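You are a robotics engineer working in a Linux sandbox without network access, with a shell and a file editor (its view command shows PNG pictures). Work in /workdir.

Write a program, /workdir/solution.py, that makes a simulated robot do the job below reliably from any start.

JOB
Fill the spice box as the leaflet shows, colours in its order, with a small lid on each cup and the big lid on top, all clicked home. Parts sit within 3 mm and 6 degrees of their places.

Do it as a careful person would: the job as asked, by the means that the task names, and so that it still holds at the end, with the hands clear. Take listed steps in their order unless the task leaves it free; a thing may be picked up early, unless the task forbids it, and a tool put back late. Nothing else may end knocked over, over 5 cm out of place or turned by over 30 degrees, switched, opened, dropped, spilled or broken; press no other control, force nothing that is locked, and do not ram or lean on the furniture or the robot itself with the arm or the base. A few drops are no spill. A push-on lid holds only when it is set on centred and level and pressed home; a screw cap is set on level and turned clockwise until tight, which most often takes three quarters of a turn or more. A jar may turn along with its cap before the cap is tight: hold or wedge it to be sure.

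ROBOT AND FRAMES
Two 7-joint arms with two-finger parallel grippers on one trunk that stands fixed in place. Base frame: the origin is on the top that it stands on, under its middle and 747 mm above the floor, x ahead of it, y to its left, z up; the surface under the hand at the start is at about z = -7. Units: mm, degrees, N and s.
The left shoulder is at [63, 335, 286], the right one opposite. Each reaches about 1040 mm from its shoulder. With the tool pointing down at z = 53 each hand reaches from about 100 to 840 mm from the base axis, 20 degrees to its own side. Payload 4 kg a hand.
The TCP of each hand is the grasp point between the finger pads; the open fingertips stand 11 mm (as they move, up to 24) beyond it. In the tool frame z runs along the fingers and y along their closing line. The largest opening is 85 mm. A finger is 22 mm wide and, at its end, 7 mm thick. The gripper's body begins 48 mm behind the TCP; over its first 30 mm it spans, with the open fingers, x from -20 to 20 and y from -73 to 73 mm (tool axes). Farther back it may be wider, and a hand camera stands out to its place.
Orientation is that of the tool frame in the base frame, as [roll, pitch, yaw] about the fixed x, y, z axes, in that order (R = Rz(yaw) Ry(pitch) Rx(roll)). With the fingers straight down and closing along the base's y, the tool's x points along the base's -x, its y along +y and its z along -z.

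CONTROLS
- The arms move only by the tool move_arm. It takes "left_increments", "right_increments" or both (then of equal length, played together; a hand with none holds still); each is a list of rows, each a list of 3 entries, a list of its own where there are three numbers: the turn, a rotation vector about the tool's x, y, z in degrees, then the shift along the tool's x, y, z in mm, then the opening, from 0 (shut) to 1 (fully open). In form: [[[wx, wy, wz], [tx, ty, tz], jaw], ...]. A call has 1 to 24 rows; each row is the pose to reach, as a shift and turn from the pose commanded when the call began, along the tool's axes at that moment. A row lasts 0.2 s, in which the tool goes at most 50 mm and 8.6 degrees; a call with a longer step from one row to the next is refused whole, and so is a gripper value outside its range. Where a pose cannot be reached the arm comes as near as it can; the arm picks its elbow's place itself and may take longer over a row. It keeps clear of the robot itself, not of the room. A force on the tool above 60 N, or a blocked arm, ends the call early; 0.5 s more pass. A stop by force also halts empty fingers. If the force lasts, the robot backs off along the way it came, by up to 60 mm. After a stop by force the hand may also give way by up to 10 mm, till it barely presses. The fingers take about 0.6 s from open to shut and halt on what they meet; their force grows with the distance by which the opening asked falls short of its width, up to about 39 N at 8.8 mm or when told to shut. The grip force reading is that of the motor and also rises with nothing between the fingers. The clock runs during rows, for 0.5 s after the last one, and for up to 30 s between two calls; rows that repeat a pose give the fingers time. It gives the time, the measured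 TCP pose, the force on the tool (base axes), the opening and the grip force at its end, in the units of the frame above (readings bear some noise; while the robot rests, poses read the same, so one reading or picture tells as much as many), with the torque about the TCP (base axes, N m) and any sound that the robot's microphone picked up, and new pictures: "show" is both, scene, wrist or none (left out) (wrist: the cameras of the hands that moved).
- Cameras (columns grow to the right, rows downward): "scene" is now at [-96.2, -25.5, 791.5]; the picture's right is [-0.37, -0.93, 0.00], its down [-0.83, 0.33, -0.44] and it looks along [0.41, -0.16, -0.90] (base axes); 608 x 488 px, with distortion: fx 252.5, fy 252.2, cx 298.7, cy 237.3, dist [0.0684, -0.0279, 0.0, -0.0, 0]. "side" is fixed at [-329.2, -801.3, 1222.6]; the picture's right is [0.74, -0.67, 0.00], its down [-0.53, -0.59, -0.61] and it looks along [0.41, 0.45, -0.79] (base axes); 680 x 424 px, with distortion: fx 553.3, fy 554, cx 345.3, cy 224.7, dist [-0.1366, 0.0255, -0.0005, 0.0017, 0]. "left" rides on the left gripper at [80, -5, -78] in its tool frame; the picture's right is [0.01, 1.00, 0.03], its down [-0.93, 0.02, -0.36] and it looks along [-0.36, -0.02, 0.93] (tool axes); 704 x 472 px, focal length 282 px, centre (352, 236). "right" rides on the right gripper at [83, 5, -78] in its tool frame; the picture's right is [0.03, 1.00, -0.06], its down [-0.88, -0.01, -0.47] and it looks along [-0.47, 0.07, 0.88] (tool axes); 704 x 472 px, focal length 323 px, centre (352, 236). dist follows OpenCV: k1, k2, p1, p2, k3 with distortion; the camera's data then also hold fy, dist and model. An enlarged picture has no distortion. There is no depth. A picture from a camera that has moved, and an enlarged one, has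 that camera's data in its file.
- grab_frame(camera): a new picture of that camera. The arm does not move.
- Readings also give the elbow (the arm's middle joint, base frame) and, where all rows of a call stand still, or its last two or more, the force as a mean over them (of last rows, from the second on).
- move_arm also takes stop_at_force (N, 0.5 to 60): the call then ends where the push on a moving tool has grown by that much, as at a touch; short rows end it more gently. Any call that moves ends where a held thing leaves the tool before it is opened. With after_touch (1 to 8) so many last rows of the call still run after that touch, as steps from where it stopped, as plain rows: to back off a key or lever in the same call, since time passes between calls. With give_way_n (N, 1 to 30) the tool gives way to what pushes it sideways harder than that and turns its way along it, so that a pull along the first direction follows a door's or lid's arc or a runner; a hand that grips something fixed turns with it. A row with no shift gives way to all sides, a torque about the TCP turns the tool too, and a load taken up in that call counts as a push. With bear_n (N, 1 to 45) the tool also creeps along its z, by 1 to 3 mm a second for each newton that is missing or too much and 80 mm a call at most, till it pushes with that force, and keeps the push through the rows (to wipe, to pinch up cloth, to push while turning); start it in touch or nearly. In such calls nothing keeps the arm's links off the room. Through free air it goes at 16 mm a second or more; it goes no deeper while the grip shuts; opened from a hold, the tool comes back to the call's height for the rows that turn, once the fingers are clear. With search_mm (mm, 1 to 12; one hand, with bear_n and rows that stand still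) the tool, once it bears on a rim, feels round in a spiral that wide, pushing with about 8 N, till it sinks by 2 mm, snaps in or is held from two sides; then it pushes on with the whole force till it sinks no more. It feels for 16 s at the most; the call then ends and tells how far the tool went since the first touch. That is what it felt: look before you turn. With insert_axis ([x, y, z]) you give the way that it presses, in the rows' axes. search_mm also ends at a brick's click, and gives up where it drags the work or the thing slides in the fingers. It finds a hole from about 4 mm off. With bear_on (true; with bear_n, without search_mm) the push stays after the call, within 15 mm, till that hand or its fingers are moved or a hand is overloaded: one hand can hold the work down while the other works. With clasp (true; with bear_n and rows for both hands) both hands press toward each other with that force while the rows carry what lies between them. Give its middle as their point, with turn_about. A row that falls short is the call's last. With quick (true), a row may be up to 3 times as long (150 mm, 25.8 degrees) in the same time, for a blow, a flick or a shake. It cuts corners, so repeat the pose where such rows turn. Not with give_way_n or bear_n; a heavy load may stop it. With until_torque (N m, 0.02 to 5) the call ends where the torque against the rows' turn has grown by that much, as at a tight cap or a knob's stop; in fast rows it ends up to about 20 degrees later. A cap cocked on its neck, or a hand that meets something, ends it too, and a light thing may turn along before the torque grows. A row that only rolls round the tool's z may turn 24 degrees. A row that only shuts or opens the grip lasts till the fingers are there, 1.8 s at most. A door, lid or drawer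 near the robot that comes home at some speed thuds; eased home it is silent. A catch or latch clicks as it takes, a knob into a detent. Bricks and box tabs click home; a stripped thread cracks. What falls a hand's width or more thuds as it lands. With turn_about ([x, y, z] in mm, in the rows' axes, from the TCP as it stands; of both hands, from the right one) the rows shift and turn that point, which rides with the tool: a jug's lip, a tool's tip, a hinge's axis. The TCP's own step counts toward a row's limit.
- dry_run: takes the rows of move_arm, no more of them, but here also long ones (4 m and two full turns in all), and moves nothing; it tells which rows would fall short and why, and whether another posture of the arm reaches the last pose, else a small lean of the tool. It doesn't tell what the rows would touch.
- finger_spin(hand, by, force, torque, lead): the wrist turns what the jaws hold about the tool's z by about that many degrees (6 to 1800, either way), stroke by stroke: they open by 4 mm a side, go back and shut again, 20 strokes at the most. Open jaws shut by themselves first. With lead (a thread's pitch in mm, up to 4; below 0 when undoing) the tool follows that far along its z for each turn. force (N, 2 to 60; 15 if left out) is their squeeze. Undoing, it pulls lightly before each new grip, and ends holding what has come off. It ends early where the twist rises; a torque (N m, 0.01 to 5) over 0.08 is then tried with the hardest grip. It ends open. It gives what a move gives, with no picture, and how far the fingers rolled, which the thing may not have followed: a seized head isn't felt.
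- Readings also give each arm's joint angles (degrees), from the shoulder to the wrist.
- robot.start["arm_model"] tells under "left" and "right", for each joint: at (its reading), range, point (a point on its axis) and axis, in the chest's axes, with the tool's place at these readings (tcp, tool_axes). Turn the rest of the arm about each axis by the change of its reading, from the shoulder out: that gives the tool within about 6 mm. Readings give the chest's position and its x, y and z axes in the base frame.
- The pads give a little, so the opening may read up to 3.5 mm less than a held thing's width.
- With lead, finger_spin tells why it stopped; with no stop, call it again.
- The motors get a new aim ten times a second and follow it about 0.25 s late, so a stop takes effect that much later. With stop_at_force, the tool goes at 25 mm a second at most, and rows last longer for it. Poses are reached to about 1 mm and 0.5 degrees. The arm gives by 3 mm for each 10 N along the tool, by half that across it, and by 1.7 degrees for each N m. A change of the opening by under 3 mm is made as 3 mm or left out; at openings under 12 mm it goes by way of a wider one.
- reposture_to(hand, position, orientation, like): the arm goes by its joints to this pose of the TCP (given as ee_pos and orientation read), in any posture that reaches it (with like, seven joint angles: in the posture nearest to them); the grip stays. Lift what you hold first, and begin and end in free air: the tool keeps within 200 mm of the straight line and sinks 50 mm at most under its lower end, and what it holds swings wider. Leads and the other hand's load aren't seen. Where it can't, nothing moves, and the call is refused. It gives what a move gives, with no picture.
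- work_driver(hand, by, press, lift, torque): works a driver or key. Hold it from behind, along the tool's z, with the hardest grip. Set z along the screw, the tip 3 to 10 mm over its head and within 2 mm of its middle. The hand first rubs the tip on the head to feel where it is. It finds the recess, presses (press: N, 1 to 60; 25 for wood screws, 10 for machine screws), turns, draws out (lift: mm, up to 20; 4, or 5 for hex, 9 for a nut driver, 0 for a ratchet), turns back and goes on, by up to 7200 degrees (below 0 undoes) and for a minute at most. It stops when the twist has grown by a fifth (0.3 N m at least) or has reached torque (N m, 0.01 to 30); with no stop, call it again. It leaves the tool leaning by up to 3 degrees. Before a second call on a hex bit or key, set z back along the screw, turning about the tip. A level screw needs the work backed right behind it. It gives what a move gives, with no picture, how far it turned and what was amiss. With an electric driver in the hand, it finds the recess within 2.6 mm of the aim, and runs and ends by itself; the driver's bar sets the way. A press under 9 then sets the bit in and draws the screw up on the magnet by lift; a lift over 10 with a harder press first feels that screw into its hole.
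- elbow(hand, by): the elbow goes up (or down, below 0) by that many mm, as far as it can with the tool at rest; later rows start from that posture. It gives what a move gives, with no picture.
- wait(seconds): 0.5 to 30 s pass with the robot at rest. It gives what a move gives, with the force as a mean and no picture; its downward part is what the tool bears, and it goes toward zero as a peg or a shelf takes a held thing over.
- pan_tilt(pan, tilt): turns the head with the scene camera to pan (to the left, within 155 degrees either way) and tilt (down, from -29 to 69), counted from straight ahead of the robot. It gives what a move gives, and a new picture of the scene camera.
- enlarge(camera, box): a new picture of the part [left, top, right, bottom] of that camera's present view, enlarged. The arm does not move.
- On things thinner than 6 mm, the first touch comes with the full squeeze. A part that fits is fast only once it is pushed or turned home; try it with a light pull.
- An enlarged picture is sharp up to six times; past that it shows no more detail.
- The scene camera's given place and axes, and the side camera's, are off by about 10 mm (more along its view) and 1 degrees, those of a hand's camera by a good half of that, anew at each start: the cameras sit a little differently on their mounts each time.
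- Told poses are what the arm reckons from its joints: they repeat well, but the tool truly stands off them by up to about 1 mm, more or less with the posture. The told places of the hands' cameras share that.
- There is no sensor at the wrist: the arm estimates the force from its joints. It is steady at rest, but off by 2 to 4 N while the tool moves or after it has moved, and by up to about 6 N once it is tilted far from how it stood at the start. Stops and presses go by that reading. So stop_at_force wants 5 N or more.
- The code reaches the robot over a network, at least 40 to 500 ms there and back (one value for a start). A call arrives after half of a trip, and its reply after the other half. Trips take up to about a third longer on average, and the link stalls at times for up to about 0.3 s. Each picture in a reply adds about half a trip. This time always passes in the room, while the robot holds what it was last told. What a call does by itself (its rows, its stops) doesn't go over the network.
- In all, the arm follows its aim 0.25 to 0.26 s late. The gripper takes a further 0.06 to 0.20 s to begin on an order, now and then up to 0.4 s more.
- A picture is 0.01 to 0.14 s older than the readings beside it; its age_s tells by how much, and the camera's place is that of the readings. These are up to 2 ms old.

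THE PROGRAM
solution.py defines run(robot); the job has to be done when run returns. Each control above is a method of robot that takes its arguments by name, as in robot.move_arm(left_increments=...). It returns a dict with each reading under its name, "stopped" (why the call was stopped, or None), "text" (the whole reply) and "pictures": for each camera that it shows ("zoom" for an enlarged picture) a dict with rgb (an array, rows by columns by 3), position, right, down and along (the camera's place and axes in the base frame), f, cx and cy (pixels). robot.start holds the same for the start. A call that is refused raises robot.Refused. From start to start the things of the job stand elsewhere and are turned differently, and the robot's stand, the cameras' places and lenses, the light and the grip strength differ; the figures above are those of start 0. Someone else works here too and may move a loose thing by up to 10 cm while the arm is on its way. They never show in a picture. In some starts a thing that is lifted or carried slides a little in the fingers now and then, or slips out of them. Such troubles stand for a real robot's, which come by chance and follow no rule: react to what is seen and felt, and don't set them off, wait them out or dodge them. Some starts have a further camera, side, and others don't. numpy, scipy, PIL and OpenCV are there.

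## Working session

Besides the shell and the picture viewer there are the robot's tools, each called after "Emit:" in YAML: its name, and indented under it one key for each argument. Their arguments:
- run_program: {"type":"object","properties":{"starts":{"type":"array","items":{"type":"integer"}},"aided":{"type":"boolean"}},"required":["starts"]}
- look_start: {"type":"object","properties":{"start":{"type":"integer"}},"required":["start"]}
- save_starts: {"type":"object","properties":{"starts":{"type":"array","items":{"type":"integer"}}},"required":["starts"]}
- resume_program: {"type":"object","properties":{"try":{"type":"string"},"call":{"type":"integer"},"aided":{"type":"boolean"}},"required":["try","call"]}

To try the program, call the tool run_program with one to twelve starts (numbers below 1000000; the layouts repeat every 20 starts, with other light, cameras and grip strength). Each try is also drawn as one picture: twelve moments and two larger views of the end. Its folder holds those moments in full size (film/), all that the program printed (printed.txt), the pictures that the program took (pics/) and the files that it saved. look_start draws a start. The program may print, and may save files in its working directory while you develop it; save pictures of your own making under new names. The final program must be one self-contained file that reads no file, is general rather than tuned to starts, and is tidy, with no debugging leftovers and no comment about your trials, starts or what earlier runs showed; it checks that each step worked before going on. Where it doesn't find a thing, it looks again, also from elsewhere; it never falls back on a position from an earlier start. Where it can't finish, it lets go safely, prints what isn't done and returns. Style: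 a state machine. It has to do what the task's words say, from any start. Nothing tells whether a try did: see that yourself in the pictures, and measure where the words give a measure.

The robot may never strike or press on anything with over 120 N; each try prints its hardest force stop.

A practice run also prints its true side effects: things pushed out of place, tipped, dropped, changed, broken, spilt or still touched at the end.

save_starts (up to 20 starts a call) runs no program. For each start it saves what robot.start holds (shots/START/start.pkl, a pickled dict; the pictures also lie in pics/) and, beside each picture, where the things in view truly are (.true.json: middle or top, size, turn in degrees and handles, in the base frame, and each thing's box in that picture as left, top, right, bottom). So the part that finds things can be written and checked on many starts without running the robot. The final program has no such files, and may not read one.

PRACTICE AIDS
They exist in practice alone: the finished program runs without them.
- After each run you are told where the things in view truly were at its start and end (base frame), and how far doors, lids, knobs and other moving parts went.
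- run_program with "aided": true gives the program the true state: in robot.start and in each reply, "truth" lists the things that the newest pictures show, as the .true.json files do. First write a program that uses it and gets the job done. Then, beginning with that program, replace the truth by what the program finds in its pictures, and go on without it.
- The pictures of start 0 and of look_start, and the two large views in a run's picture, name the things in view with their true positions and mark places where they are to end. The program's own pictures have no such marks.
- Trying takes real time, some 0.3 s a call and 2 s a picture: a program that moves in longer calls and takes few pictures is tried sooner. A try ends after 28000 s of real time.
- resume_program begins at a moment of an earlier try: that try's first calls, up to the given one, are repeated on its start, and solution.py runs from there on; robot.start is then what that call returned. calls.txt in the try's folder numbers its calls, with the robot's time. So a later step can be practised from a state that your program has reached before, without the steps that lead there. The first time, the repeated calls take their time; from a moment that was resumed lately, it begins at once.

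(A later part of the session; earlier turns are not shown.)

View /workdir/pics/m.png

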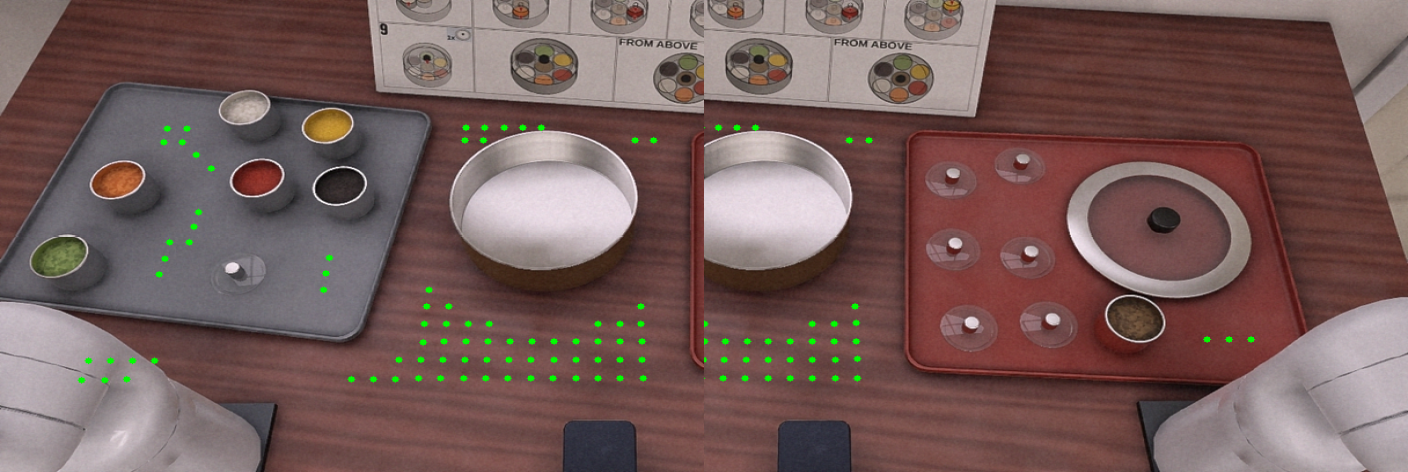

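Emit:
run_program:
  starts: [9,10,11,12,13,14,15,16,17,18,19]
  aided: true

```text
start 9: the program ran to its end; ended at 545 s after 340 calls; force stops 0; side effects: none; picture: runs/011_start9/film.png
truly, at the start (base frame, mm): round spice box middle [332.0, 15.0, 32.0], turned -11.0 degrees; cumin cup middle [478.0, 241.0, 23.0], turned -100.0 degrees; fennel cup middle [379.0, 202.0, 23.0], turned -27.0 degrees; mustard cup middle [221.0, 393.0, 19.0], turned 115.0 degrees; split gram cup middle [456.0, 335.0, 23.0], turned -90.0 degrees; chilli cup middle [307.0, 225.0, 23.0], turned -12.0 degrees; turmeric cup middle [394.0, 388.0, 23.0], turned -8.0 degrees; lentil cup middle [400.0, 290.0, 23.0], turned -177.0 degrees; small clear lid middle [270.0, -159.0, 15.0], turned 7.0 degrees; small clear lid middle [336.0, -163.0, 15.0], turned -58.0 degrees; small clear lid middle [450.0, -176.0, 15.0], turned -63.0 degrees; small clear lid middle [229.0, -252.0, 15.0], turned 95.0 degrees; small clear lid middle [348.0, -250.0, 15.0], turned 122.0 degrees; small clear lid middle [410.0, -262.0, 15.0], turned -180.0 degrees; small clear lid middle [243.0, -316.0, 15.0], turned 49.0 degrees; big window lid middle [375.0, -383.0, 19.0], turned -8.0 degrees
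truly, at the end (base frame, mm): round spice box middle [332.0, 15.0, 32.0], turned -11.0 degrees; cumin cup middle [332.0, 15.0, 23.0], turned -137.0 degrees; fennel cup middle [385.0, 12.0, 23.0], turned -40.0 degrees; mustard cup middle [361.0, 59.0, 23.0], turned 52.0 degrees; split gram cup middle [309.0, 63.0, 23.0], turned -138.0 degrees; chilli cup middle [280.0, 19.0, 23.0], turned -20.0 degrees; turmeric cup middle [303.0, -29.0, 23.0], turned -73.0 degrees; lentil cup middle [356.0, -33.0, 23.0], turned 139.0 degrees; small clear lid middle [361.0, 59.0, 49.0], turned -13.0 degrees; small clear lid middle [309.0, 63.0, 49.0], turned -44.0 degrees; small clear lid middle [332.0, 15.0, 49.0], turned -60.0 degrees; small clear lid middle [303.0, -29.0, 49.0], turned 114.0 degrees; small clear lid middle [280.0, 19.0, 49.0], turned 134.0 degrees; small clear lid middle [385.0, 12.0, 49.0], turned -174.0 degrees; small clear lid middle [356.0, -33.0, 49.0], turned 72.0 degrees; big window lid middle [332.0, 15.0, 74.0], turned 53.0 degrees
The spice box is filled and closed.

start 10: the program ran to its end; ended at 628 s after 359 calls; force stops 0; side effects: none; picture: runs/011_start10/film.png
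truly, at the start (base frame, mm): round spice box middle [331.0, -14.0, 31.0], turned -21.0 degrees; cumin cup middle [366.0, 378.0, 21.0], turned 108.0 degrees; lentil cup middle [308.0, 210.0, 21.0], turned -74.0 degrees; chilli cup middle [293.0, 410.0, 21.0], turned 75.0 degrees; split gram cup middle [214.0, 420.0, 21.0], turned -87.0 degrees; mustard cup middle [232.0, 257.0, 21.0], turned -153.0 degrees; turmeric cup middle [336.0, -254.0, 21.0], turned 34.0 degrees; fennel cup middle [267.0, -283.0, 21.0], turned -90.0 degrees; small clear lid middle [375.0, 268.0, 13.0], turned -75.0 degrees; small clear lid middle [318.0, -189.0, 13.0], turned -94.0 degrees; small clear lid middle [406.0, -177.0, 13.0], turned 64.0 degrees; small clear lid middle [236.0, -208.0, 13.0], turned -49.0 degrees; small clear lid middle [297.0, 307.0, 13.0], turned 144.0 degrees; small clear lid middle [414.0, -244.0, 13.0], turned 177.0 degrees; small clear lid middle [245.0, -375.0, 13.0], turned -15.0 degrees; big window lid middle [400.0, -386.0, 17.0], turned 64.0 degrees
truly, at the end (base frame, mm): round spice box middle [331.0, -14.0, 31.0], turned -21.0 degrees; cumin cup middle [330.0, -13.0, 21.0], turned 47.0 degrees; lentil cup middle [386.0, -10.0, 21.0], turned -80.0 degrees; chilli cup middle [356.0, 35.0, 21.0], turned 12.0 degrees; split gram cup middle [301.0, 31.0, 21.0], turned -169.0 degrees; mustard cup middle [277.0, -16.0, 21.0], turned 174.0 degrees; turmeric cup middle [307.0, -63.0, 21.0], turned 66.0 degrees; fennel cup middle [363.0, -59.0, 21.0], turned -61.0 degrees; small clear lid middle [356.0, 35.0, 48.0], turned -108.0 degrees; small clear lid middle [330.0, -13.0, 48.0], turned -79.0 degrees; small clear lid middle [307.0, -63.0, 48.0],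 turned 87.0 degrees; small clear lid middle [386.0, -10.0, 48.0], turned -9.0 degrees; small clear lid middle [301.0, 31.0, 48.0], turned 99.0 degrees; small clear lid middle [277.0, -16.0, 48.0], turned 159.0 degrees; small clear lid middle [363.0, -59.0, 48.0], turned 40.0 degrees; big window lid middle [331.0, -14.0, 75.0], turned 123.0 degrees
The spice box is filled and closed.

start 11: the simulator could not run this start; take another

start 12: the simulator could not run this start; take another

start 13: the simulator could not run this start; take another

start 14: the simulator could not run this start; take another

start 15: the simulator could not run this start; take another

start 16: the simulator could not run this start; take another

start 17: the program ran to its end; ended at 643 s after 380 calls; force stops 0; side effects: none; picture: runs/011_start17/film.png
truly, at the start (base frame, mm): round spice box middle [285.0, -170.0, 24.0], turned 163.0 degrees; cumin cup middle [214.0, -528.0, 14.0], turned 71.0 degrees; lentil cup middle [466.0, 117.0, 14.0], turned 25.0 degrees; chilli cup middle [463.0, 46.0, 14.0], turned 147.0 degrees; split gram cup middle [322.0, 56.0, 14.0], turned 121.0 degrees; mustard cup middle [386.0, 211.0, 14.0], turned -54.0 degrees; turmeric cup middle [378.0, 14.0, 14.0], turned -77.0 degrees; fennel cup middle [326.0, 128.0, 14.0], turned -1.0 degrees; small clear lid middle [246.0, -374.0, 7.0], turned 105.0 degrees; small clear lid middle [331.0, -381.0, 7.0], turned 12.0 degrees; small clear lid middle [466.0, -205.0, 3.0], turned -52.0 degrees; small clear lid middle [272.0, -439.0, 7.0], turned -67.0 degrees; small clear lid middle [348.0, -447.0, 7.0], turned -144.0 degrees; small clear lid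 middle [436.0, -443.0, 7.0], turned 118.0 degrees; small clear lid middle [386.0, 80.0, 7.0], turned 80.0 degrees; big window lid middle [345.0, -577.0, 11.0], turned -41.0 degrees
truly, at the end (base frame, mm): round spice box middle [286.0, -170.0, 24.0], turned 163.0 degrees; cumin cup middle [286.0, -171.0, 14.0], turned 158.0 degrees; lentil cup middle [339.0, -177.0, 14.0], turned -10.0 degrees; chilli cup middle [319.0, -127.0, 14.0], turned 143.0 degrees; split gram cup middle [264.0, -122.0, 14.0], turned 80.0 degrees; mustard cup middle [233.0, -165.0, 14.0], turned -106.0 degrees; turmeric cup middle [255.0, -214.0, 14.0], turned -93.0 degrees; fennel cup middle [307.0, -219.0, 14.0], turned -36.0 degrees; small clear lid middle [233.0, -165.0, 41.0], turned 109.0 degrees; small clear lid middle [339.0, -177.0, 41.0], turned 36.0 degrees; small clear lid middle [307.0, -219.0, 41.0], turned -60.0 degrees; small clear lid middle [255.0, -214.0, 41.0], turned -9.0 degrees; small clear lid middle [286.0, -171.0, 41.0], turned -57.0 degrees; small clear lid middle [264.0, -122.0, 41.0], turned 180.0 degrees; small clear lid middle [319.0, -127.0, 41.0], turned 67.0 degrees; big window lid middle [286.0, -170.0, 67.0], turned 35.0 degrees
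The spice box is filled and closed.

start 18: the program ran to its end; ended at 61 s after 33 calls; force stops 0; side effects: none; picture: runs/011_start18/film.png
truly, at the start (base frame, mm): round spice box middle [392.0, -149.0, 30.0], turned -96.0 degrees; chilli cup middle [266.0, -424.0, 21.0], turned 5.0 degrees; fennel cup middle [370.0, -355.0, 21.0], turned 44.0 degrees; cumin cup middle [318.0, 256.0, 21.0], turned -71.0 degrees; split gram cup middle [422.0, 198.0, 21.0], turned 102.0 degrees; mustard cup middle [154.0, 174.0, 17.0], turned -58.0 degrees; lentil cup middle [423.0, 118.0, 21.0], turned -99.0 degrees; turmeric cup middle [331.0, 164.0, 21.0], turned 160.0 degrees; small clear lid middle [280.0, -352.0, 13.0], turned -98.0 degrees; small clear lid middle [222.0, 118.0, 13.0], turned -163.0 degrees; small clear lid middle [470.0, -348.0, 13.0], turned 1.0 degrees; small clear lid middle [333.0, 48.0, 13.0], turned -90.0 degrees; small clear lid middle [356.0, -434.0, 13.0], turned -43.0 degrees; small clear lid middle [483.0, -419.0, 13.0], turned -69.0 degrees; small clear lid middle [291.0, -484.0, 13.0], turned -89.0 degrees; big window lid middle [413.0, -547.0, 17.0], turned 122.0 degrees
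truly, at the end (base frame, mm): round spice box middle [392.0, -149.0, 30.0], turned -96.0 degrees; chilli cup middle [266.0, -424.0, 21.0], turned 5.0 degrees; fennel cup middle [370.0, -355.0, 21.0], turned 44.0 degrees; cumin cup middle [318.0, 256.0, 21.0], turned -71.0 degrees; split gram cup middle [422.0, 198.0, 21.0], turned 102.0 degrees; mustard cup middle [154.0, 174.0, 17.0], turned -58.0 degrees; lentil cup middle [423.0, 118.0, 21.0], turned -99.0 degrees; turmeric cup middle [331.0, 164.0, 21.0], turned 160.0 degrees; small clear lid middle [280.0, -352.0, 13.0], turned -98.0 degrees; small clear lid middle [222.0, 118.0, 13.0], turned -163.0 degrees; small clear lid middle [470.0, -348.0, 13.0], turned 1.0 degrees; small clear lid middle [333.0, 48.0, 13.0], turned -90.0 degrees; small clear lid middle [356.0, -434.0, 13.0], turned -43.0 degrees; small clear lid middle [483.0, -419.0, 13.0], turned -69.0 degrees; small clear lid middle [291.0, -484.0, 13.0], turned -89.0 degrees; big window lid middle [413.0, -547.0, 17.0], turned 122.0 degrees
clear_view: the right arm fell short of its way
clear_view: the right arm fell short of its way
clear_view: the right arm fell short of its way
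clear_view: the right arm fell short of its way
clear_view: the right arm fell short of its way
clear_view: the right arm fell short of its way
clear_view: the right arm fell short of its way
clear_view: the right arm fell short of its way
clear_view: the right arm fell short of its way
clear_view: the right arm fell short of its way
clear_view: the right arm fell short of its way
Not done: step 2 (a cup with its lid), step 3 (a cup with its lid), step 4 (a cup with its lid), step 5 (a cup with its lid), step 6 (a cup with its lid), step 7 (a cup with its lid), step 8 (a cup with its lid), step 9 (the big lid)

start 19: the simulator could not run this start; take another
```

```bash
cd /workdir && wc -l src/*.py && cat src/a_head.py src/e_arm.py
```

```text
   58 src/a_head.py
  186 src/b_view.py
  120 src/c_leaflet.py
  151 src/d_parts.py
  181 src/e_arm.py
  160 src/f_world.py
  280 src/g_survey.py
  343 src/h_job.py
 1479 total
"""Fill the spice box as its leaflet shows.

For each step of the leaflet a small lid is clicked onto the cup of that
colour, and the closed cup is carried by the lid's knob to its place in the
box. The big lid is clicked on last. Units are mm, degrees and N.
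"""
from dataclasses import dataclass, field, replace
from itertools import product

import cv2
import numpy as np
from scipy.optimize import least_squares, linear_sum_assignment
from scipy.spatial.transform import Rotation

UP = np.array([0.0, 0.0, 1.0])

# Proportions of the kit; all of them are multiplied by the measured scale.
BOX_RADIUS, BOX_HEIGHT, BOX_RIM, BOX_FLOOR = 87.0, 68.3, 2.1, 4.0
CUP_RADIUS, CUP_HEIGHT, CUP_RIM = 25.75, 40.2, 1.4
LID_RADIUS, LID_HEIGHT, LID_EDGE, LID_PLUG = 26.15, 24.15, 6.65, 5.0
KNOB_RADIUS, KNOB_FACE, KNOB_HEIGHT = 7.0, 6.7, 16.0
COVER_HEIGHT, COVER_PLUG, COVER_FACE = 33.2, 7.0, 10.8
COVER_WINDOW, COVER_KNOB_RADIUS, COVER_KNOB_HEIGHT = 68.6, 14.1, 21.5
RING_RADIUS = 55.3
TRAY_FLOOR = 3.9


class Setback(Exception):
    """A step did not work; the message tells what was seen or felt."""


def unit(vector):
    return vector / np.linalg.norm(vector, axis=-1, keepdims=True)


def heading(angle):
    """Level unit vector(s) at an angle from the base's x."""
    angle = np.radians(angle)
    return np.stack([np.cos(angle), np.sin(angle), np.zeros_like(angle)], -1)


def bearing(vector):
    return np.degrees(np.arctan2(vector[..., 1], vector[..., 0]))


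def wrap(angle):
    return (angle + 180.0) % 360.0 - 180.0


def gap(a, b):
    """Level distance between points."""
    return np.linalg.norm(np.asarray(a)[..., :2] - np.asarray(b)[..., :2], axis=-1)


def at_height(point, z):
    return np.array([point[0], point[1], z], float)


# -------------------------------------------------------------------- arms

PINCH = 18.0        # a knob is held this far beyond the TCP
FULL_OPENING = 85.0
WRIST_REACH = (247.0, 708.0)
TWIST_LIMIT = 135
TOUCH_FORCE, PRESS_FORCE = 6.0, 52.0

# The hand as balls (x, y, z, radius) in the tool frame; the first four are the finger pads.
HAND = np.array([[0, 19, 13, 11], [0, -19, 13, 11], [0, 21, -10, 14], [0, -21, -10, 14],
                 [0, 31, -40, 22], [0, -31, -40, 22], [0, 48, -76, 28], [0, -48, -76, 28],
                 [0, 0, -78, 32], [0, 0, -122, 57], [0, 0, -190, 48], [0, 0, -250, 48], [0, 0, -310, 60],
                 [88, 0, -96, 26], [50, 25, -165, 28], [50, -25, -165, 28]], float)


@dataclass(frozen=True)
class Pose:
    """Where the pinch point is and how the hand stands.

    twist: the camera's side of the hand, from the direction away from the shoulder.
    lean: tilt about the fingers' closing line; above 0 it raises the camera.
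    The three may be arrays, for many poses at once.
    """
    point: np.ndarray
    twist: float
    lean: float

    def at(self, point):
        return replace(self, point=np.asarray(point, float))

    def at_height(self, z):
        return self.at(at_height(self.point, z))


@dataclass
class Load:
    """A held part: its kind, its mark in the tool frame and the spot that it was lifted from."""
    kind: Kind
    mark: np.ndarray
    origin: np.ndarray


class Arm:
    """One arm with its gripper and its camera."""

    def __init__(self, robot, side):
        self.robot, self.side = robot, side
        self.camera = Camera(side, 5.0, 0.6)
        model = robot.start["arm_model"][side]
        joints = np.array(model["point"])
        self.shoulder = at_height(joints[0], joints[1, 2]) + robot.start["chest position"]
        self.outward = np.sign(self.shoulder[1])
        self.hand_length = np.linalg.norm(model["tcp"] - joints[5]) + PINCH
        self.opening = FULL_OPENING
        self.load = None
        self.parked = self.clicked = False
        self.read(robot.start)
        self.finder = View(robot.start["pictures"][side], self.camera, self)

    def read(self, reply):
        self.reply = reply
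        self.tcp = np.array(reply[f"{self.side}_ee_pos"], float)
        self.tool = Rotation.from_euler("xyz", reply[f"{self.side}_orientation"], degrees=True).as_matrix()
        self.force = np.array(reply[f"{self.side}_contact_force"], float)
        self.width = reply[f"{self.side}_grip_width"]
        point = self.tcp + PINCH * self.tool[:, 2]
        twist = wrap(bearing(self.tool[:, 0]) - bearing(point - self.shoulder))
        self.pose = Pose(point, twist, np.degrees(np.arcsin(self.tool[2, 0])))

    def axes(self, pose):
        """The tool's x, y and z at a pose, as columns."""
        yaw = pose.twist + bearing(pose.point - self.shoulder)
        lean = np.radians(pose.lean + 0 * yaw)[..., None]
        x = heading(yaw) * np.cos(lean) + UP * np.sin(lean)
        z = heading(yaw) * np.sin(lean) - UP * np.cos(lean)
        return np.stack([x, np.cross(z, x), z], -1)

    def stretch(self, pose):
        """Distance from the shoulder to the wrist."""
        wrist = pose.point - self.hand_length * self.axes(pose)[..., 2]
        return np.linalg.norm(wrist - self.shoulder, axis=-1)

    def around(self, radius, angle, z, twist=0.0, lean=0.0):
        """A pose given round the shoulder, with angles counted toward the arm's own side."""
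        point = at_height(self.shoulder + radius * heading(angle * self.outward), z)
        return Pose(point, twist * self.outward, lean)

    def rows(self, frames):
        """Rows that lead from here through frames (pinch point, tool axes)."""
        return [[Rotation.from_matrix(self.tool.T @ axes).as_rotvec(degrees=True).tolist(),
                 ((point - PINCH * axes[:, 2] - self.tcp) @ self.tool).tolist(),
                 float(self.opening / FULL_OPENING)] for point, axes in frames]

    def play(self, frames, **options):
        """Run one call; tell why it was stopped, if it was."""
        self.parked = False
        self.read(self.robot.move_arm(**{f"{self.side}_increments": self.rows(frames)}, **options))
        sounds = [line for line in self.reply["text"].splitlines() if line.startswith("heard")]
        self.clicked |= any(word in line for line in sounds for word in ("snap", "click"))
        if self.load and self.width < self.load.kind.knob_radius:
            lost, self.load = self.load, None
            raise Setback(f"the {lost.kind.name} has left the fingers")
        return self.reply["stopped"]

    def can_follow(self, poses):
        picks = np.unique(np.linspace(0, len(poses) - 1, 20).round().astype(int))
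        rows = self.rows([(poses[i].point, self.axes(poses[i])) for i in picks])
        try:
            return "fall short" not in self.robot.dry_run(**{f"{self.side}_increments": rows})["text"]
        except self.robot.Refused:
            return False

    def follow(self, poses):
        frames = [(pose.point, self.axes(pose)) for pose in poses + poses[-1:]]
        for chunk in np.array_split(np.arange(len(frames)), (len(frames) + 21) // 22):
            if self.play([frames[i] for i in chunk]):
                raise Setback(f"the {self.side} arm was stopped: {self.reply['stopped']}")
            if np.linalg.norm(self.pose.point - frames[chunk[-1]][0]) > 8:
                raise Setback(f"the {self.side} arm fell short of its way")

    def slide(self, point, axes=None, step=20.0, **options):
        """Go straight to a near point, in rows of at most that step; tell whether it was stopped."""
        start, axes = self.pose.point, self.tool if axes is None else axes
        turn = Rotation.from_matrix(self.tool.T @ axes).as_rotvec()
        count = max(np.linalg.norm(point - start) / step, np.degrees(np.linalg.norm(turn)) / 5)
        shares = np.linspace(0, 1, int(np.clip(np.ceil(count), 1, 23)) + 1)[1:].tolist() + [1.0]
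        return self.play([(start + share * (point - start), self.tool @ Rotation.from_rotvec(share * turn).as_matrix())
                          for share in shares], **options)

    def feel_down(self, point, axes, step, likely=0.0):
        """Go gently to a point; tell whether something was met on the way.

        A touch more than likely above the point counts only if it is felt twice.
        """
        touched_at = np.inf
        while self.slide(point, axes, step, stop_at_force=TOUCH_FORCE):
            height = self.pose.point[2]
            if height < point[2] + likely or height > touched_at - 1.5:
                return True
            touched_at = height
        return False

    def press(self):
        """Push straight down, harder and harder till something clicks, and ease off again."""
        start, rest, strain = self.pose.point, self.force, np.zeros(3)
        while not self.clicked and self.force[2] < PRESS_FORCE and strain[2] > -45:
            push = start - self.pose.point + 0.15 * (self.force - rest)
            push[2] = -np.clip((PRESS_FORCE - self.force[2]) / 3.3, 1.0, 3.0)
            aim = self.pose.point + push
            stopped = self.slide(aim, step=1.0)
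            strain = np.zeros(3) if stopped else strain + aim - self.pose.point
            if stopped:
                break
        self.slide(self.pose.point - strain, step=3.0)

    def set_opening(self, opening):
        self.opening = min(opening, FULL_OPENING)
        self.play([(self.pose.point, self.tool)] * 2)

    def held_mark(self):
        return self.tcp + self.tool @ self.load.mark

    def raise_elbow(self):
        """Undo the elbow's sideways drift, which uses up the wrist's range."""
        outward = unit(at_height(self.tcp - self.hand_length * self.tool[:, 2] - self.shoulder, 0))
        if abs((self.reply[f"{self.side}_elbow"] - self.shoulder) @ np.cross(UP, outward)) > 90:
            try:
                self.read(self.robot.elbow(hand=self.side, by=250))
            except self.robot.Refused:
                pass

    def look(self):
        return View(self.robot.grab_frame(camera=self.side)["pictures"][self.side], self.camera, self)

    def look_closely(self, points):
        """An enlarged view of the region around some points."""
        self.finder.remount()
        box = self.finder.frame(self.finder.tcp + (points - self.tcp) @ self.tool @ self.finder.tool.T)
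        return View(self.robot.enlarge(camera=self.side, box=box)["pictures"]["zoom"], self.camera, self)
```

```bash
cd /workdir && cat src/h_job.py
```

```text
# ----------------------------------------------------------------- the job

OUT_OF_REACH = 1000.0
RELAY_COST = 9.0
PATIENCE = 10       # setbacks and corrections allowed for any one step


class Job:
    """The state machine. Each state is a method that returns the next state.

    clear_view -> look_round -> choose -> pick -> close_cup -> pack -> check_box -> choose ...
    ... choose -> pick -> close_box -> finish

    A setback in any state leads through recover and, with something in the
    hand, put_aside to search and from there back to choose.
    """

    def __init__(self, robot):
        self.robot = robot
        self.arms = [Arm(robot, "left"), Arm(robot, "right")]
        self.holds = list(product(self.arms, LEANS))
        self.table = Table(self.arms)
        self.survey = Survey(robot, self.table)
        self.arm, self.lean = self.holds[0]
        self.axes = self.part = self.cup = self.spot = self.shift = self.after_pick = None
        self.failed = []
        self.setbacks = self.progress = 0
        self.covered = False

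    def run(self):
        state = self.clear_view
        while state:
            try:
                state = state()
            except (Setback, self.robot.Refused) as trouble:
                print(f"{state.__name__}: {trouble}")
                self.setbacks += 1
                state = self.recover if self.setbacks <= PATIENCE else self.finish

    # States

    def clear_view(self):
        """Take both hands up and out to their sides."""
        for arm in self.arms:
            self.arm, pose = arm, arm.pose
            angle, twist = arm.outward * bearing(pose.point - arm.shoulder), arm.outward * pose.twist
            high = max(pose.point[2], 300)
            stops = [pose, pose.at_height(high)]
            stops += [arm.around(PARK[0], angle + t * (PARK[1] - angle), high + t * (PARK[2] - high), (1 - t) * twist)
                      for t in np.linspace(0, 1, 11)]
            arm.follow(paced(arm, np.array([[*p.point, p.twist, p.lean] for p in stops]), 40))
            arm.raise_elbow()
            arm.parked = True
        return self.look_round

    def look_round(self):
        """Read the leaflet, calibrate the cameras and find the parts."""
        self.survey.read_leaflet()
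        views = self.survey.look_from_all_sides()
        self.survey.calibrate(views)
        return self.count_parts(views)

    def choose(self):
        """Decide what to pick up next, with which hand and at what lean."""
        table = self.table
        steps = [step for step in range(7) if step not in table.packed]
        self.cup = next((cup for cup in table.of_kind(CUP, JAR) if cup.step == steps[0]), None)
        self.part = self.spot = None
        if not steps:
            costs = self.plan_cover()
        elif not self.cup:
            raise Setback(f"the cup of step {steps[0] + 2} was not found")
        else:
            costs = self.plan_jar() if self.cup.kind is JAR else self.plan_lid()
        if costs.min() >= OUT_OF_REACH:
            raise Setback(f"no hand can take the {self.part.kind.name} to its place")
        self.arm, self.lean = self.holds[costs.argmin()]
        return self.pick

    def pick(self):
        """Take the chosen part by its knob."""
        arm, table, part = self.arm, self.table, self.part
        knob = 2 * table.scale * part.kind.knob_radius
        arm.opening = knob + 16
        self.hover(part.kind, table.foot(part))
        self.look_at(part)
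        point = table.foot(part) + UP * table.pinch_height(part.kind, self.lean)
        self.come_down(point, 24, 4)
        if arm.feel_down(point, self.axes, 2, likely=2.5) and arm.pose.point[2] > point[2] + 2.5:
            raise Setback("the fingers met something beside the knob")
        arm.set_opening(0)
        if abs(arm.width - knob) > 3:
            raise Setback(f"the fingers shut to {arm.width} mm and so have missed the knob")
        arm.load = Load(part.kind, (part.mark - arm.tcp) @ arm.tool * [1, 0, 1], table.foot(part))
        table.loose.remove(part)
        return self.after_pick

    def close_cup(self):
        """Click the held lid onto its cup, which then hangs on it."""
        arm, table, cup = self.arm, self.table, self.cup
        self.press_on(cup)
        knob = at_height(arm.held_mark(), table.foot(cup)[2] + table.scale * JAR.edge.height)
        arm.load = Load(JAR, (knob - arm.tcp) @ arm.tool, table.foot(cup))
        table.loose.remove(cup)
        return self.pack

    def pack(self):
        """Stand the closed cup in its place in the box."""
        table = self.table
        self.hover(JAR, table.place_of(self.cup.step))
        if self.look_at(table.box) > 5:
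            raise Setback("the box has moved")
        self.check_hold()
        self.stand_in_box(table.place_of(self.cup.step), table.scale * BOX_HEIGHT + 5)
        return self.check_box

    def nudge(self):
        """Shift a cup that stands a little off its place."""
        self.arm.slide(self.arm.pose.point + UP * 10, self.axes, 4)
        self.stand_in_box(self.arm.load.origin + self.shift, 10)
        return self.check_box

    def check_box(self):
        """See from above that every packed cup is in its place."""
        table = self.table
        if not self.survey.review_box(self.survey.look_into_box(self.arm)):
            raise Setback("a cup is missing from its place")
        if len(table.packed) > self.progress:
            self.progress, self.setbacks, self.failed = len(table.packed), 0, []
        else:
            self.setbacks += 1
        return self.choose if self.setbacks <= PATIENCE else self.finish

    def close_box(self):
        """Click the big lid onto the box."""
        self.press_on(self.table.box)
        self.let_go()
        self.covered = True
        self.survey.look_into_box(self.arm)
        return self.finish

    def recover(self):
        """Back away from where something went wrong."""
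        arm = self.arm
        if self.part:
            self.failed.append((self.holds.index((arm, self.lean)), self.part.mark))
        self.part = self.spot = None
        arm.set_opening(0 if arm.load else max(arm.opening, arm.width + 11))
        if not self.survey.views:
            return self.clear_view
        clear = self.table.height + self.table.scale * BOX_HEIGHT + (75 if arm.load else 35)
        if arm.pose.point[2] < clear:
            arm.slide(at_height(arm.pose.point, clear), step=10)
        return self.put_aside if arm.load else self.search

    def put_aside(self):
        """Set what is held down on a free spot, to be taken up afresh."""
        arm, table = self.arm, self.table
        load = arm.load
        tall, short = (COVER, COVER) if load.kind is COVER else (JAR, LID)
        radius = table.scale * tall.radius
        spots, tried = [load.origin] if self.spot is None else [self.spot], []
        for spot in spots + self.survey.free_spots(load.origin, radius):
            if len(tried) > 5 or any(gap(spot, other) < 50 for other in tried) or table.in_box(spot):
                continue
            if not table.stances(arm, self.lean, tall, spot):
                continue
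            tried.append(spot)
            self.hover(tall, spot)
            if tall is JAR and roughness(arm.look(), spot, radius)[0] > 1000:
                continue
            high, low = (spot + UP * table.pinch_height(kind, self.lean) for kind in (tall, short))
            met = arm.feel_down(low - UP * 10, self.axes, 4)
            if met and min(abs(arm.pose.point[2] - 2 - point[2]) for point in (high, low)) < 8:
                self.let_go()
                return self.search
        raise Setback(f"no free spot for the {load.kind.name}")

    def search(self):
        """Look over the whole table afresh."""
        survey = self.survey
        views = survey.look_again(OVERVIEWS + CROSS_VIEWS)
        moved = survey.find_box(views)
        self.arm = max(self.arms, key=lambda arm: gap(arm.shoulder, self.table.box.mark))
        views.append(survey.look_into_box(self.arm))
        survey.review_box(views[-1], turned=moved > 5)
        return self.count_parts(views)

    def finish(self):
        """Leave the hands empty and clear, and say what is not done."""
        for arm in sorted(self.arms, key=lambda arm: arm is not self.arm):
            try:
                if arm.load:
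                    arm.feel_down(at_height(arm.pose.point, self.table.height), arm.tool, 5)
                    self.let_go()
                if self.table.sheet is not None:
                    self.survey.park(arm)
            except (Setback, self.robot.Refused) as trouble:
                print(f"finish: {trouble}")
        undone = [f"step {step + 2} (a cup with its lid)" for step in range(7) if step not in self.table.packed]
        undone += [] if self.covered else ["step 9 (the big lid)"]
        print("Not done: " + ", ".join(undone) if undone else "The spice box is filled and closed.")

    # Planning: costs are arrays with one entry for each hold (arm and lean)

    def count_parts(self, views):
        """Take stock, with further views from elsewhere if a part is missing."""
        known = list(self.table.loose)
        if not self.survey.take_stock(views):
            views = views + self.survey.look_again(FAR_VIEWS)
            self.table.loose = known
            self.survey.take_stock(views)
        return self.choose

    def reaching(self, kind, foot):
        stances = (self.table.stances(arm, lean, kind, foot) for arm, lean in self.holds)
        return np.array([found[0][0] if found else OUT_OF_REACH for found in stances])

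    def fetching(self, part):
        costs = self.reaching(part.kind, self.table.foot(part)) + [LEANS[lean] for _, lean in self.holds]
        for hold, mark in self.failed:
            costs[hold] += 3.0
            costs += 3.0 * (gap(mark, part.mark) < 10)
        return costs

    def plan_lid(self):
        """Share the lids out among the open cups, and take the one that falls to the next cup."""
        table = self.table
        lids = table.of_kind(LID)
        if not lids:
            raise Setback("no small lid was found")
        cups = sorted(table.of_kind(CUP), key=lambda cup: cup.step)[:len(lids)]
        closing = np.array([self.reaching(LID, table.seat(cup)) + self.reaching(JAR, table.place_of(cup.step))
                            for cup in cups])
        fetching = np.array([self.fetching(lid) for lid in lids])
        direct = (closing[:, None] + fetching).min(axis=2)
        relayed = RELAY_COST + closing.min(axis=1)[:, None] + fetching.min(axis=1)
        self.part = lids[linear_sum_assignment(np.minimum(direct, relayed))[1][0]]
        return self.plan_delivery(self.close_cup, closing[0])

    def plan_jar(self):
        table, self.part = self.table, self.cup
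        place = table.place_of(self.cup.step)
        if gap(self.cup.mark, place) > 8:
            return self.plan_delivery(self.pack, self.reaching(JAR, place))
        self.shift, self.after_pick = at_height(place - self.cup.mark, 0), self.nudge
        return self.fetching(self.cup)

    def plan_cover(self):
        if not self.table.of_kind(COVER):
            raise Setback("the big lid was not found")
        self.part = self.table.of_kind(COVER)[0]
        return self.plan_delivery(self.close_box, self.reaching(COVER, self.table.seat(self.table.box)))

    def plan_delivery(self, state, delivering):
        """Bring the part in one hold if that goes well, else first to a spot where it can change hands."""
        part, fetching = self.part, self.fetching(self.part)
        costs, self.after_pick = fetching + delivering, state
        best, delivering = costs.min(), delivering + [LEANS[lean] for _, lean in self.holds]
        if best > RELAY_COST + fetching.min() + delivering.min():
            for spot in self.survey.free_spots(part.mark, self.table.scale * part.kind.radius):
                there = self.reaching(part.kind, spot)
                total = RELAY_COST + (fetching + there).min() + (there + delivering).min()
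                if total < best:
                    best, costs, self.spot, self.after_pick = total, fetching + there, spot, self.put_aside
            self.setbacks += self.spot is not None
        return costs

    # Motions

    def hover(self, kind, foot):
        """Go to above where such a part has, or is to have, its foot."""
        for other in self.arms:
            if other is not self.arm:
                self.survey.park(other)
        for _, pose, above in self.table.stances(self.arm, self.lean, kind, foot)[:6]:
            if self.table.travel(self.arm, above):
                self.axes = self.arm.axes(pose)
                return
        raise Setback(f"no free way for the {self.arm.side} arm")

    def look_at(self, part):
        """Correct a part's place from close by; tell by how much."""
        middle = part.mark - UP * (8 if part.kind in (LID, JAR) else 0)
        view = self.arm.look_closely(circle_points(middle, self.table.scale * part.kind.radius + 14))
        return locate(view, part, self.table.scale)

    def check_hold(self):
        """See how the held part sits in the fingers now."""
        arm, kind = self.arm, self.arm.load.kind
        middle = arm.held_mark() - UP * (0 if kind is COVER else 14)
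        view = arm.look_closely(circle_points(middle, self.table.scale * kind.radius + 12))
        sag, match = sag_in_fingers(view, kind, arm.held_mark(), self.table.scale)
        if match < 0.15:
            raise Setback(f"the {kind.name} sits askew in the fingers")
        arm.load.mark -= sag * UP @ arm.tool

    def pinch_for(self, foot):
        """Where the pinch point is when the held part's foot is at a point."""
        load = self.arm.load
        return foot + UP * self.table.scale * load.kind.edge.height + self.axes @ ([0, 0, PINCH] - load.mark)

    def come_down(self, point, free, left):
        """Come straight down toward a point: briskly while the way is surely free, then feeling."""
        self.arm.slide(point + UP * free, self.axes)
        for height in sorted({max(free - 10, left), left}, reverse=True):
            if self.arm.feel_down(point + UP * height, self.axes, 5):
                raise Setback(f"something is in the way {self.arm.pose.point[2] - point[2]:.0f} mm above the aim")

    def press_on(self, vessel):
        """Set the held lid centred on a cup or the box and press till it clicks."""
        arm, table = self.arm, self.table
        self.hover(arm.load.kind, table.seat(vessel))
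        self.look_at(vessel)
        self.check_hold()
        point = self.pinch_for(table.seat(vessel))
        arm.clicked = False
        self.come_down(point, 26, 14)
        if vessel.kind is CUP and self.look_at(vessel) > 2.5:
            raise Setback("the cup has moved")
        if not (arm.feel_down(point - UP * 6, self.axes, 1.5, likely=20) or arm.clicked):
            raise Setback(f"the lid did not meet the {vessel.kind.name}")
        arm.press()
        if not arm.clicked:
            raise Setback(f"the lid did not click onto the {vessel.kind.name}")

    def stand_in_box(self, foot, free):
        point = self.pinch_for(foot)
        self.come_down(point, free, 10)
        if not self.arm.feel_down(point - UP * 8, self.axes, 1.5, likely=11):
            raise Setback("no cup hangs on the lid")
        self.cup.kind, self.cup.mark = JAR, self.arm.held_mark()
        self.table.packed[self.cup.step] = self.cup
        self.let_go()

    def let_go(self):
        self.arm.load = None
        self.arm.set_opening(self.arm.width + 11)
        self.arm.slide(self.arm.pose.point + UP * 50, step=12)


def run(robot):
    Job(robot).run()
```

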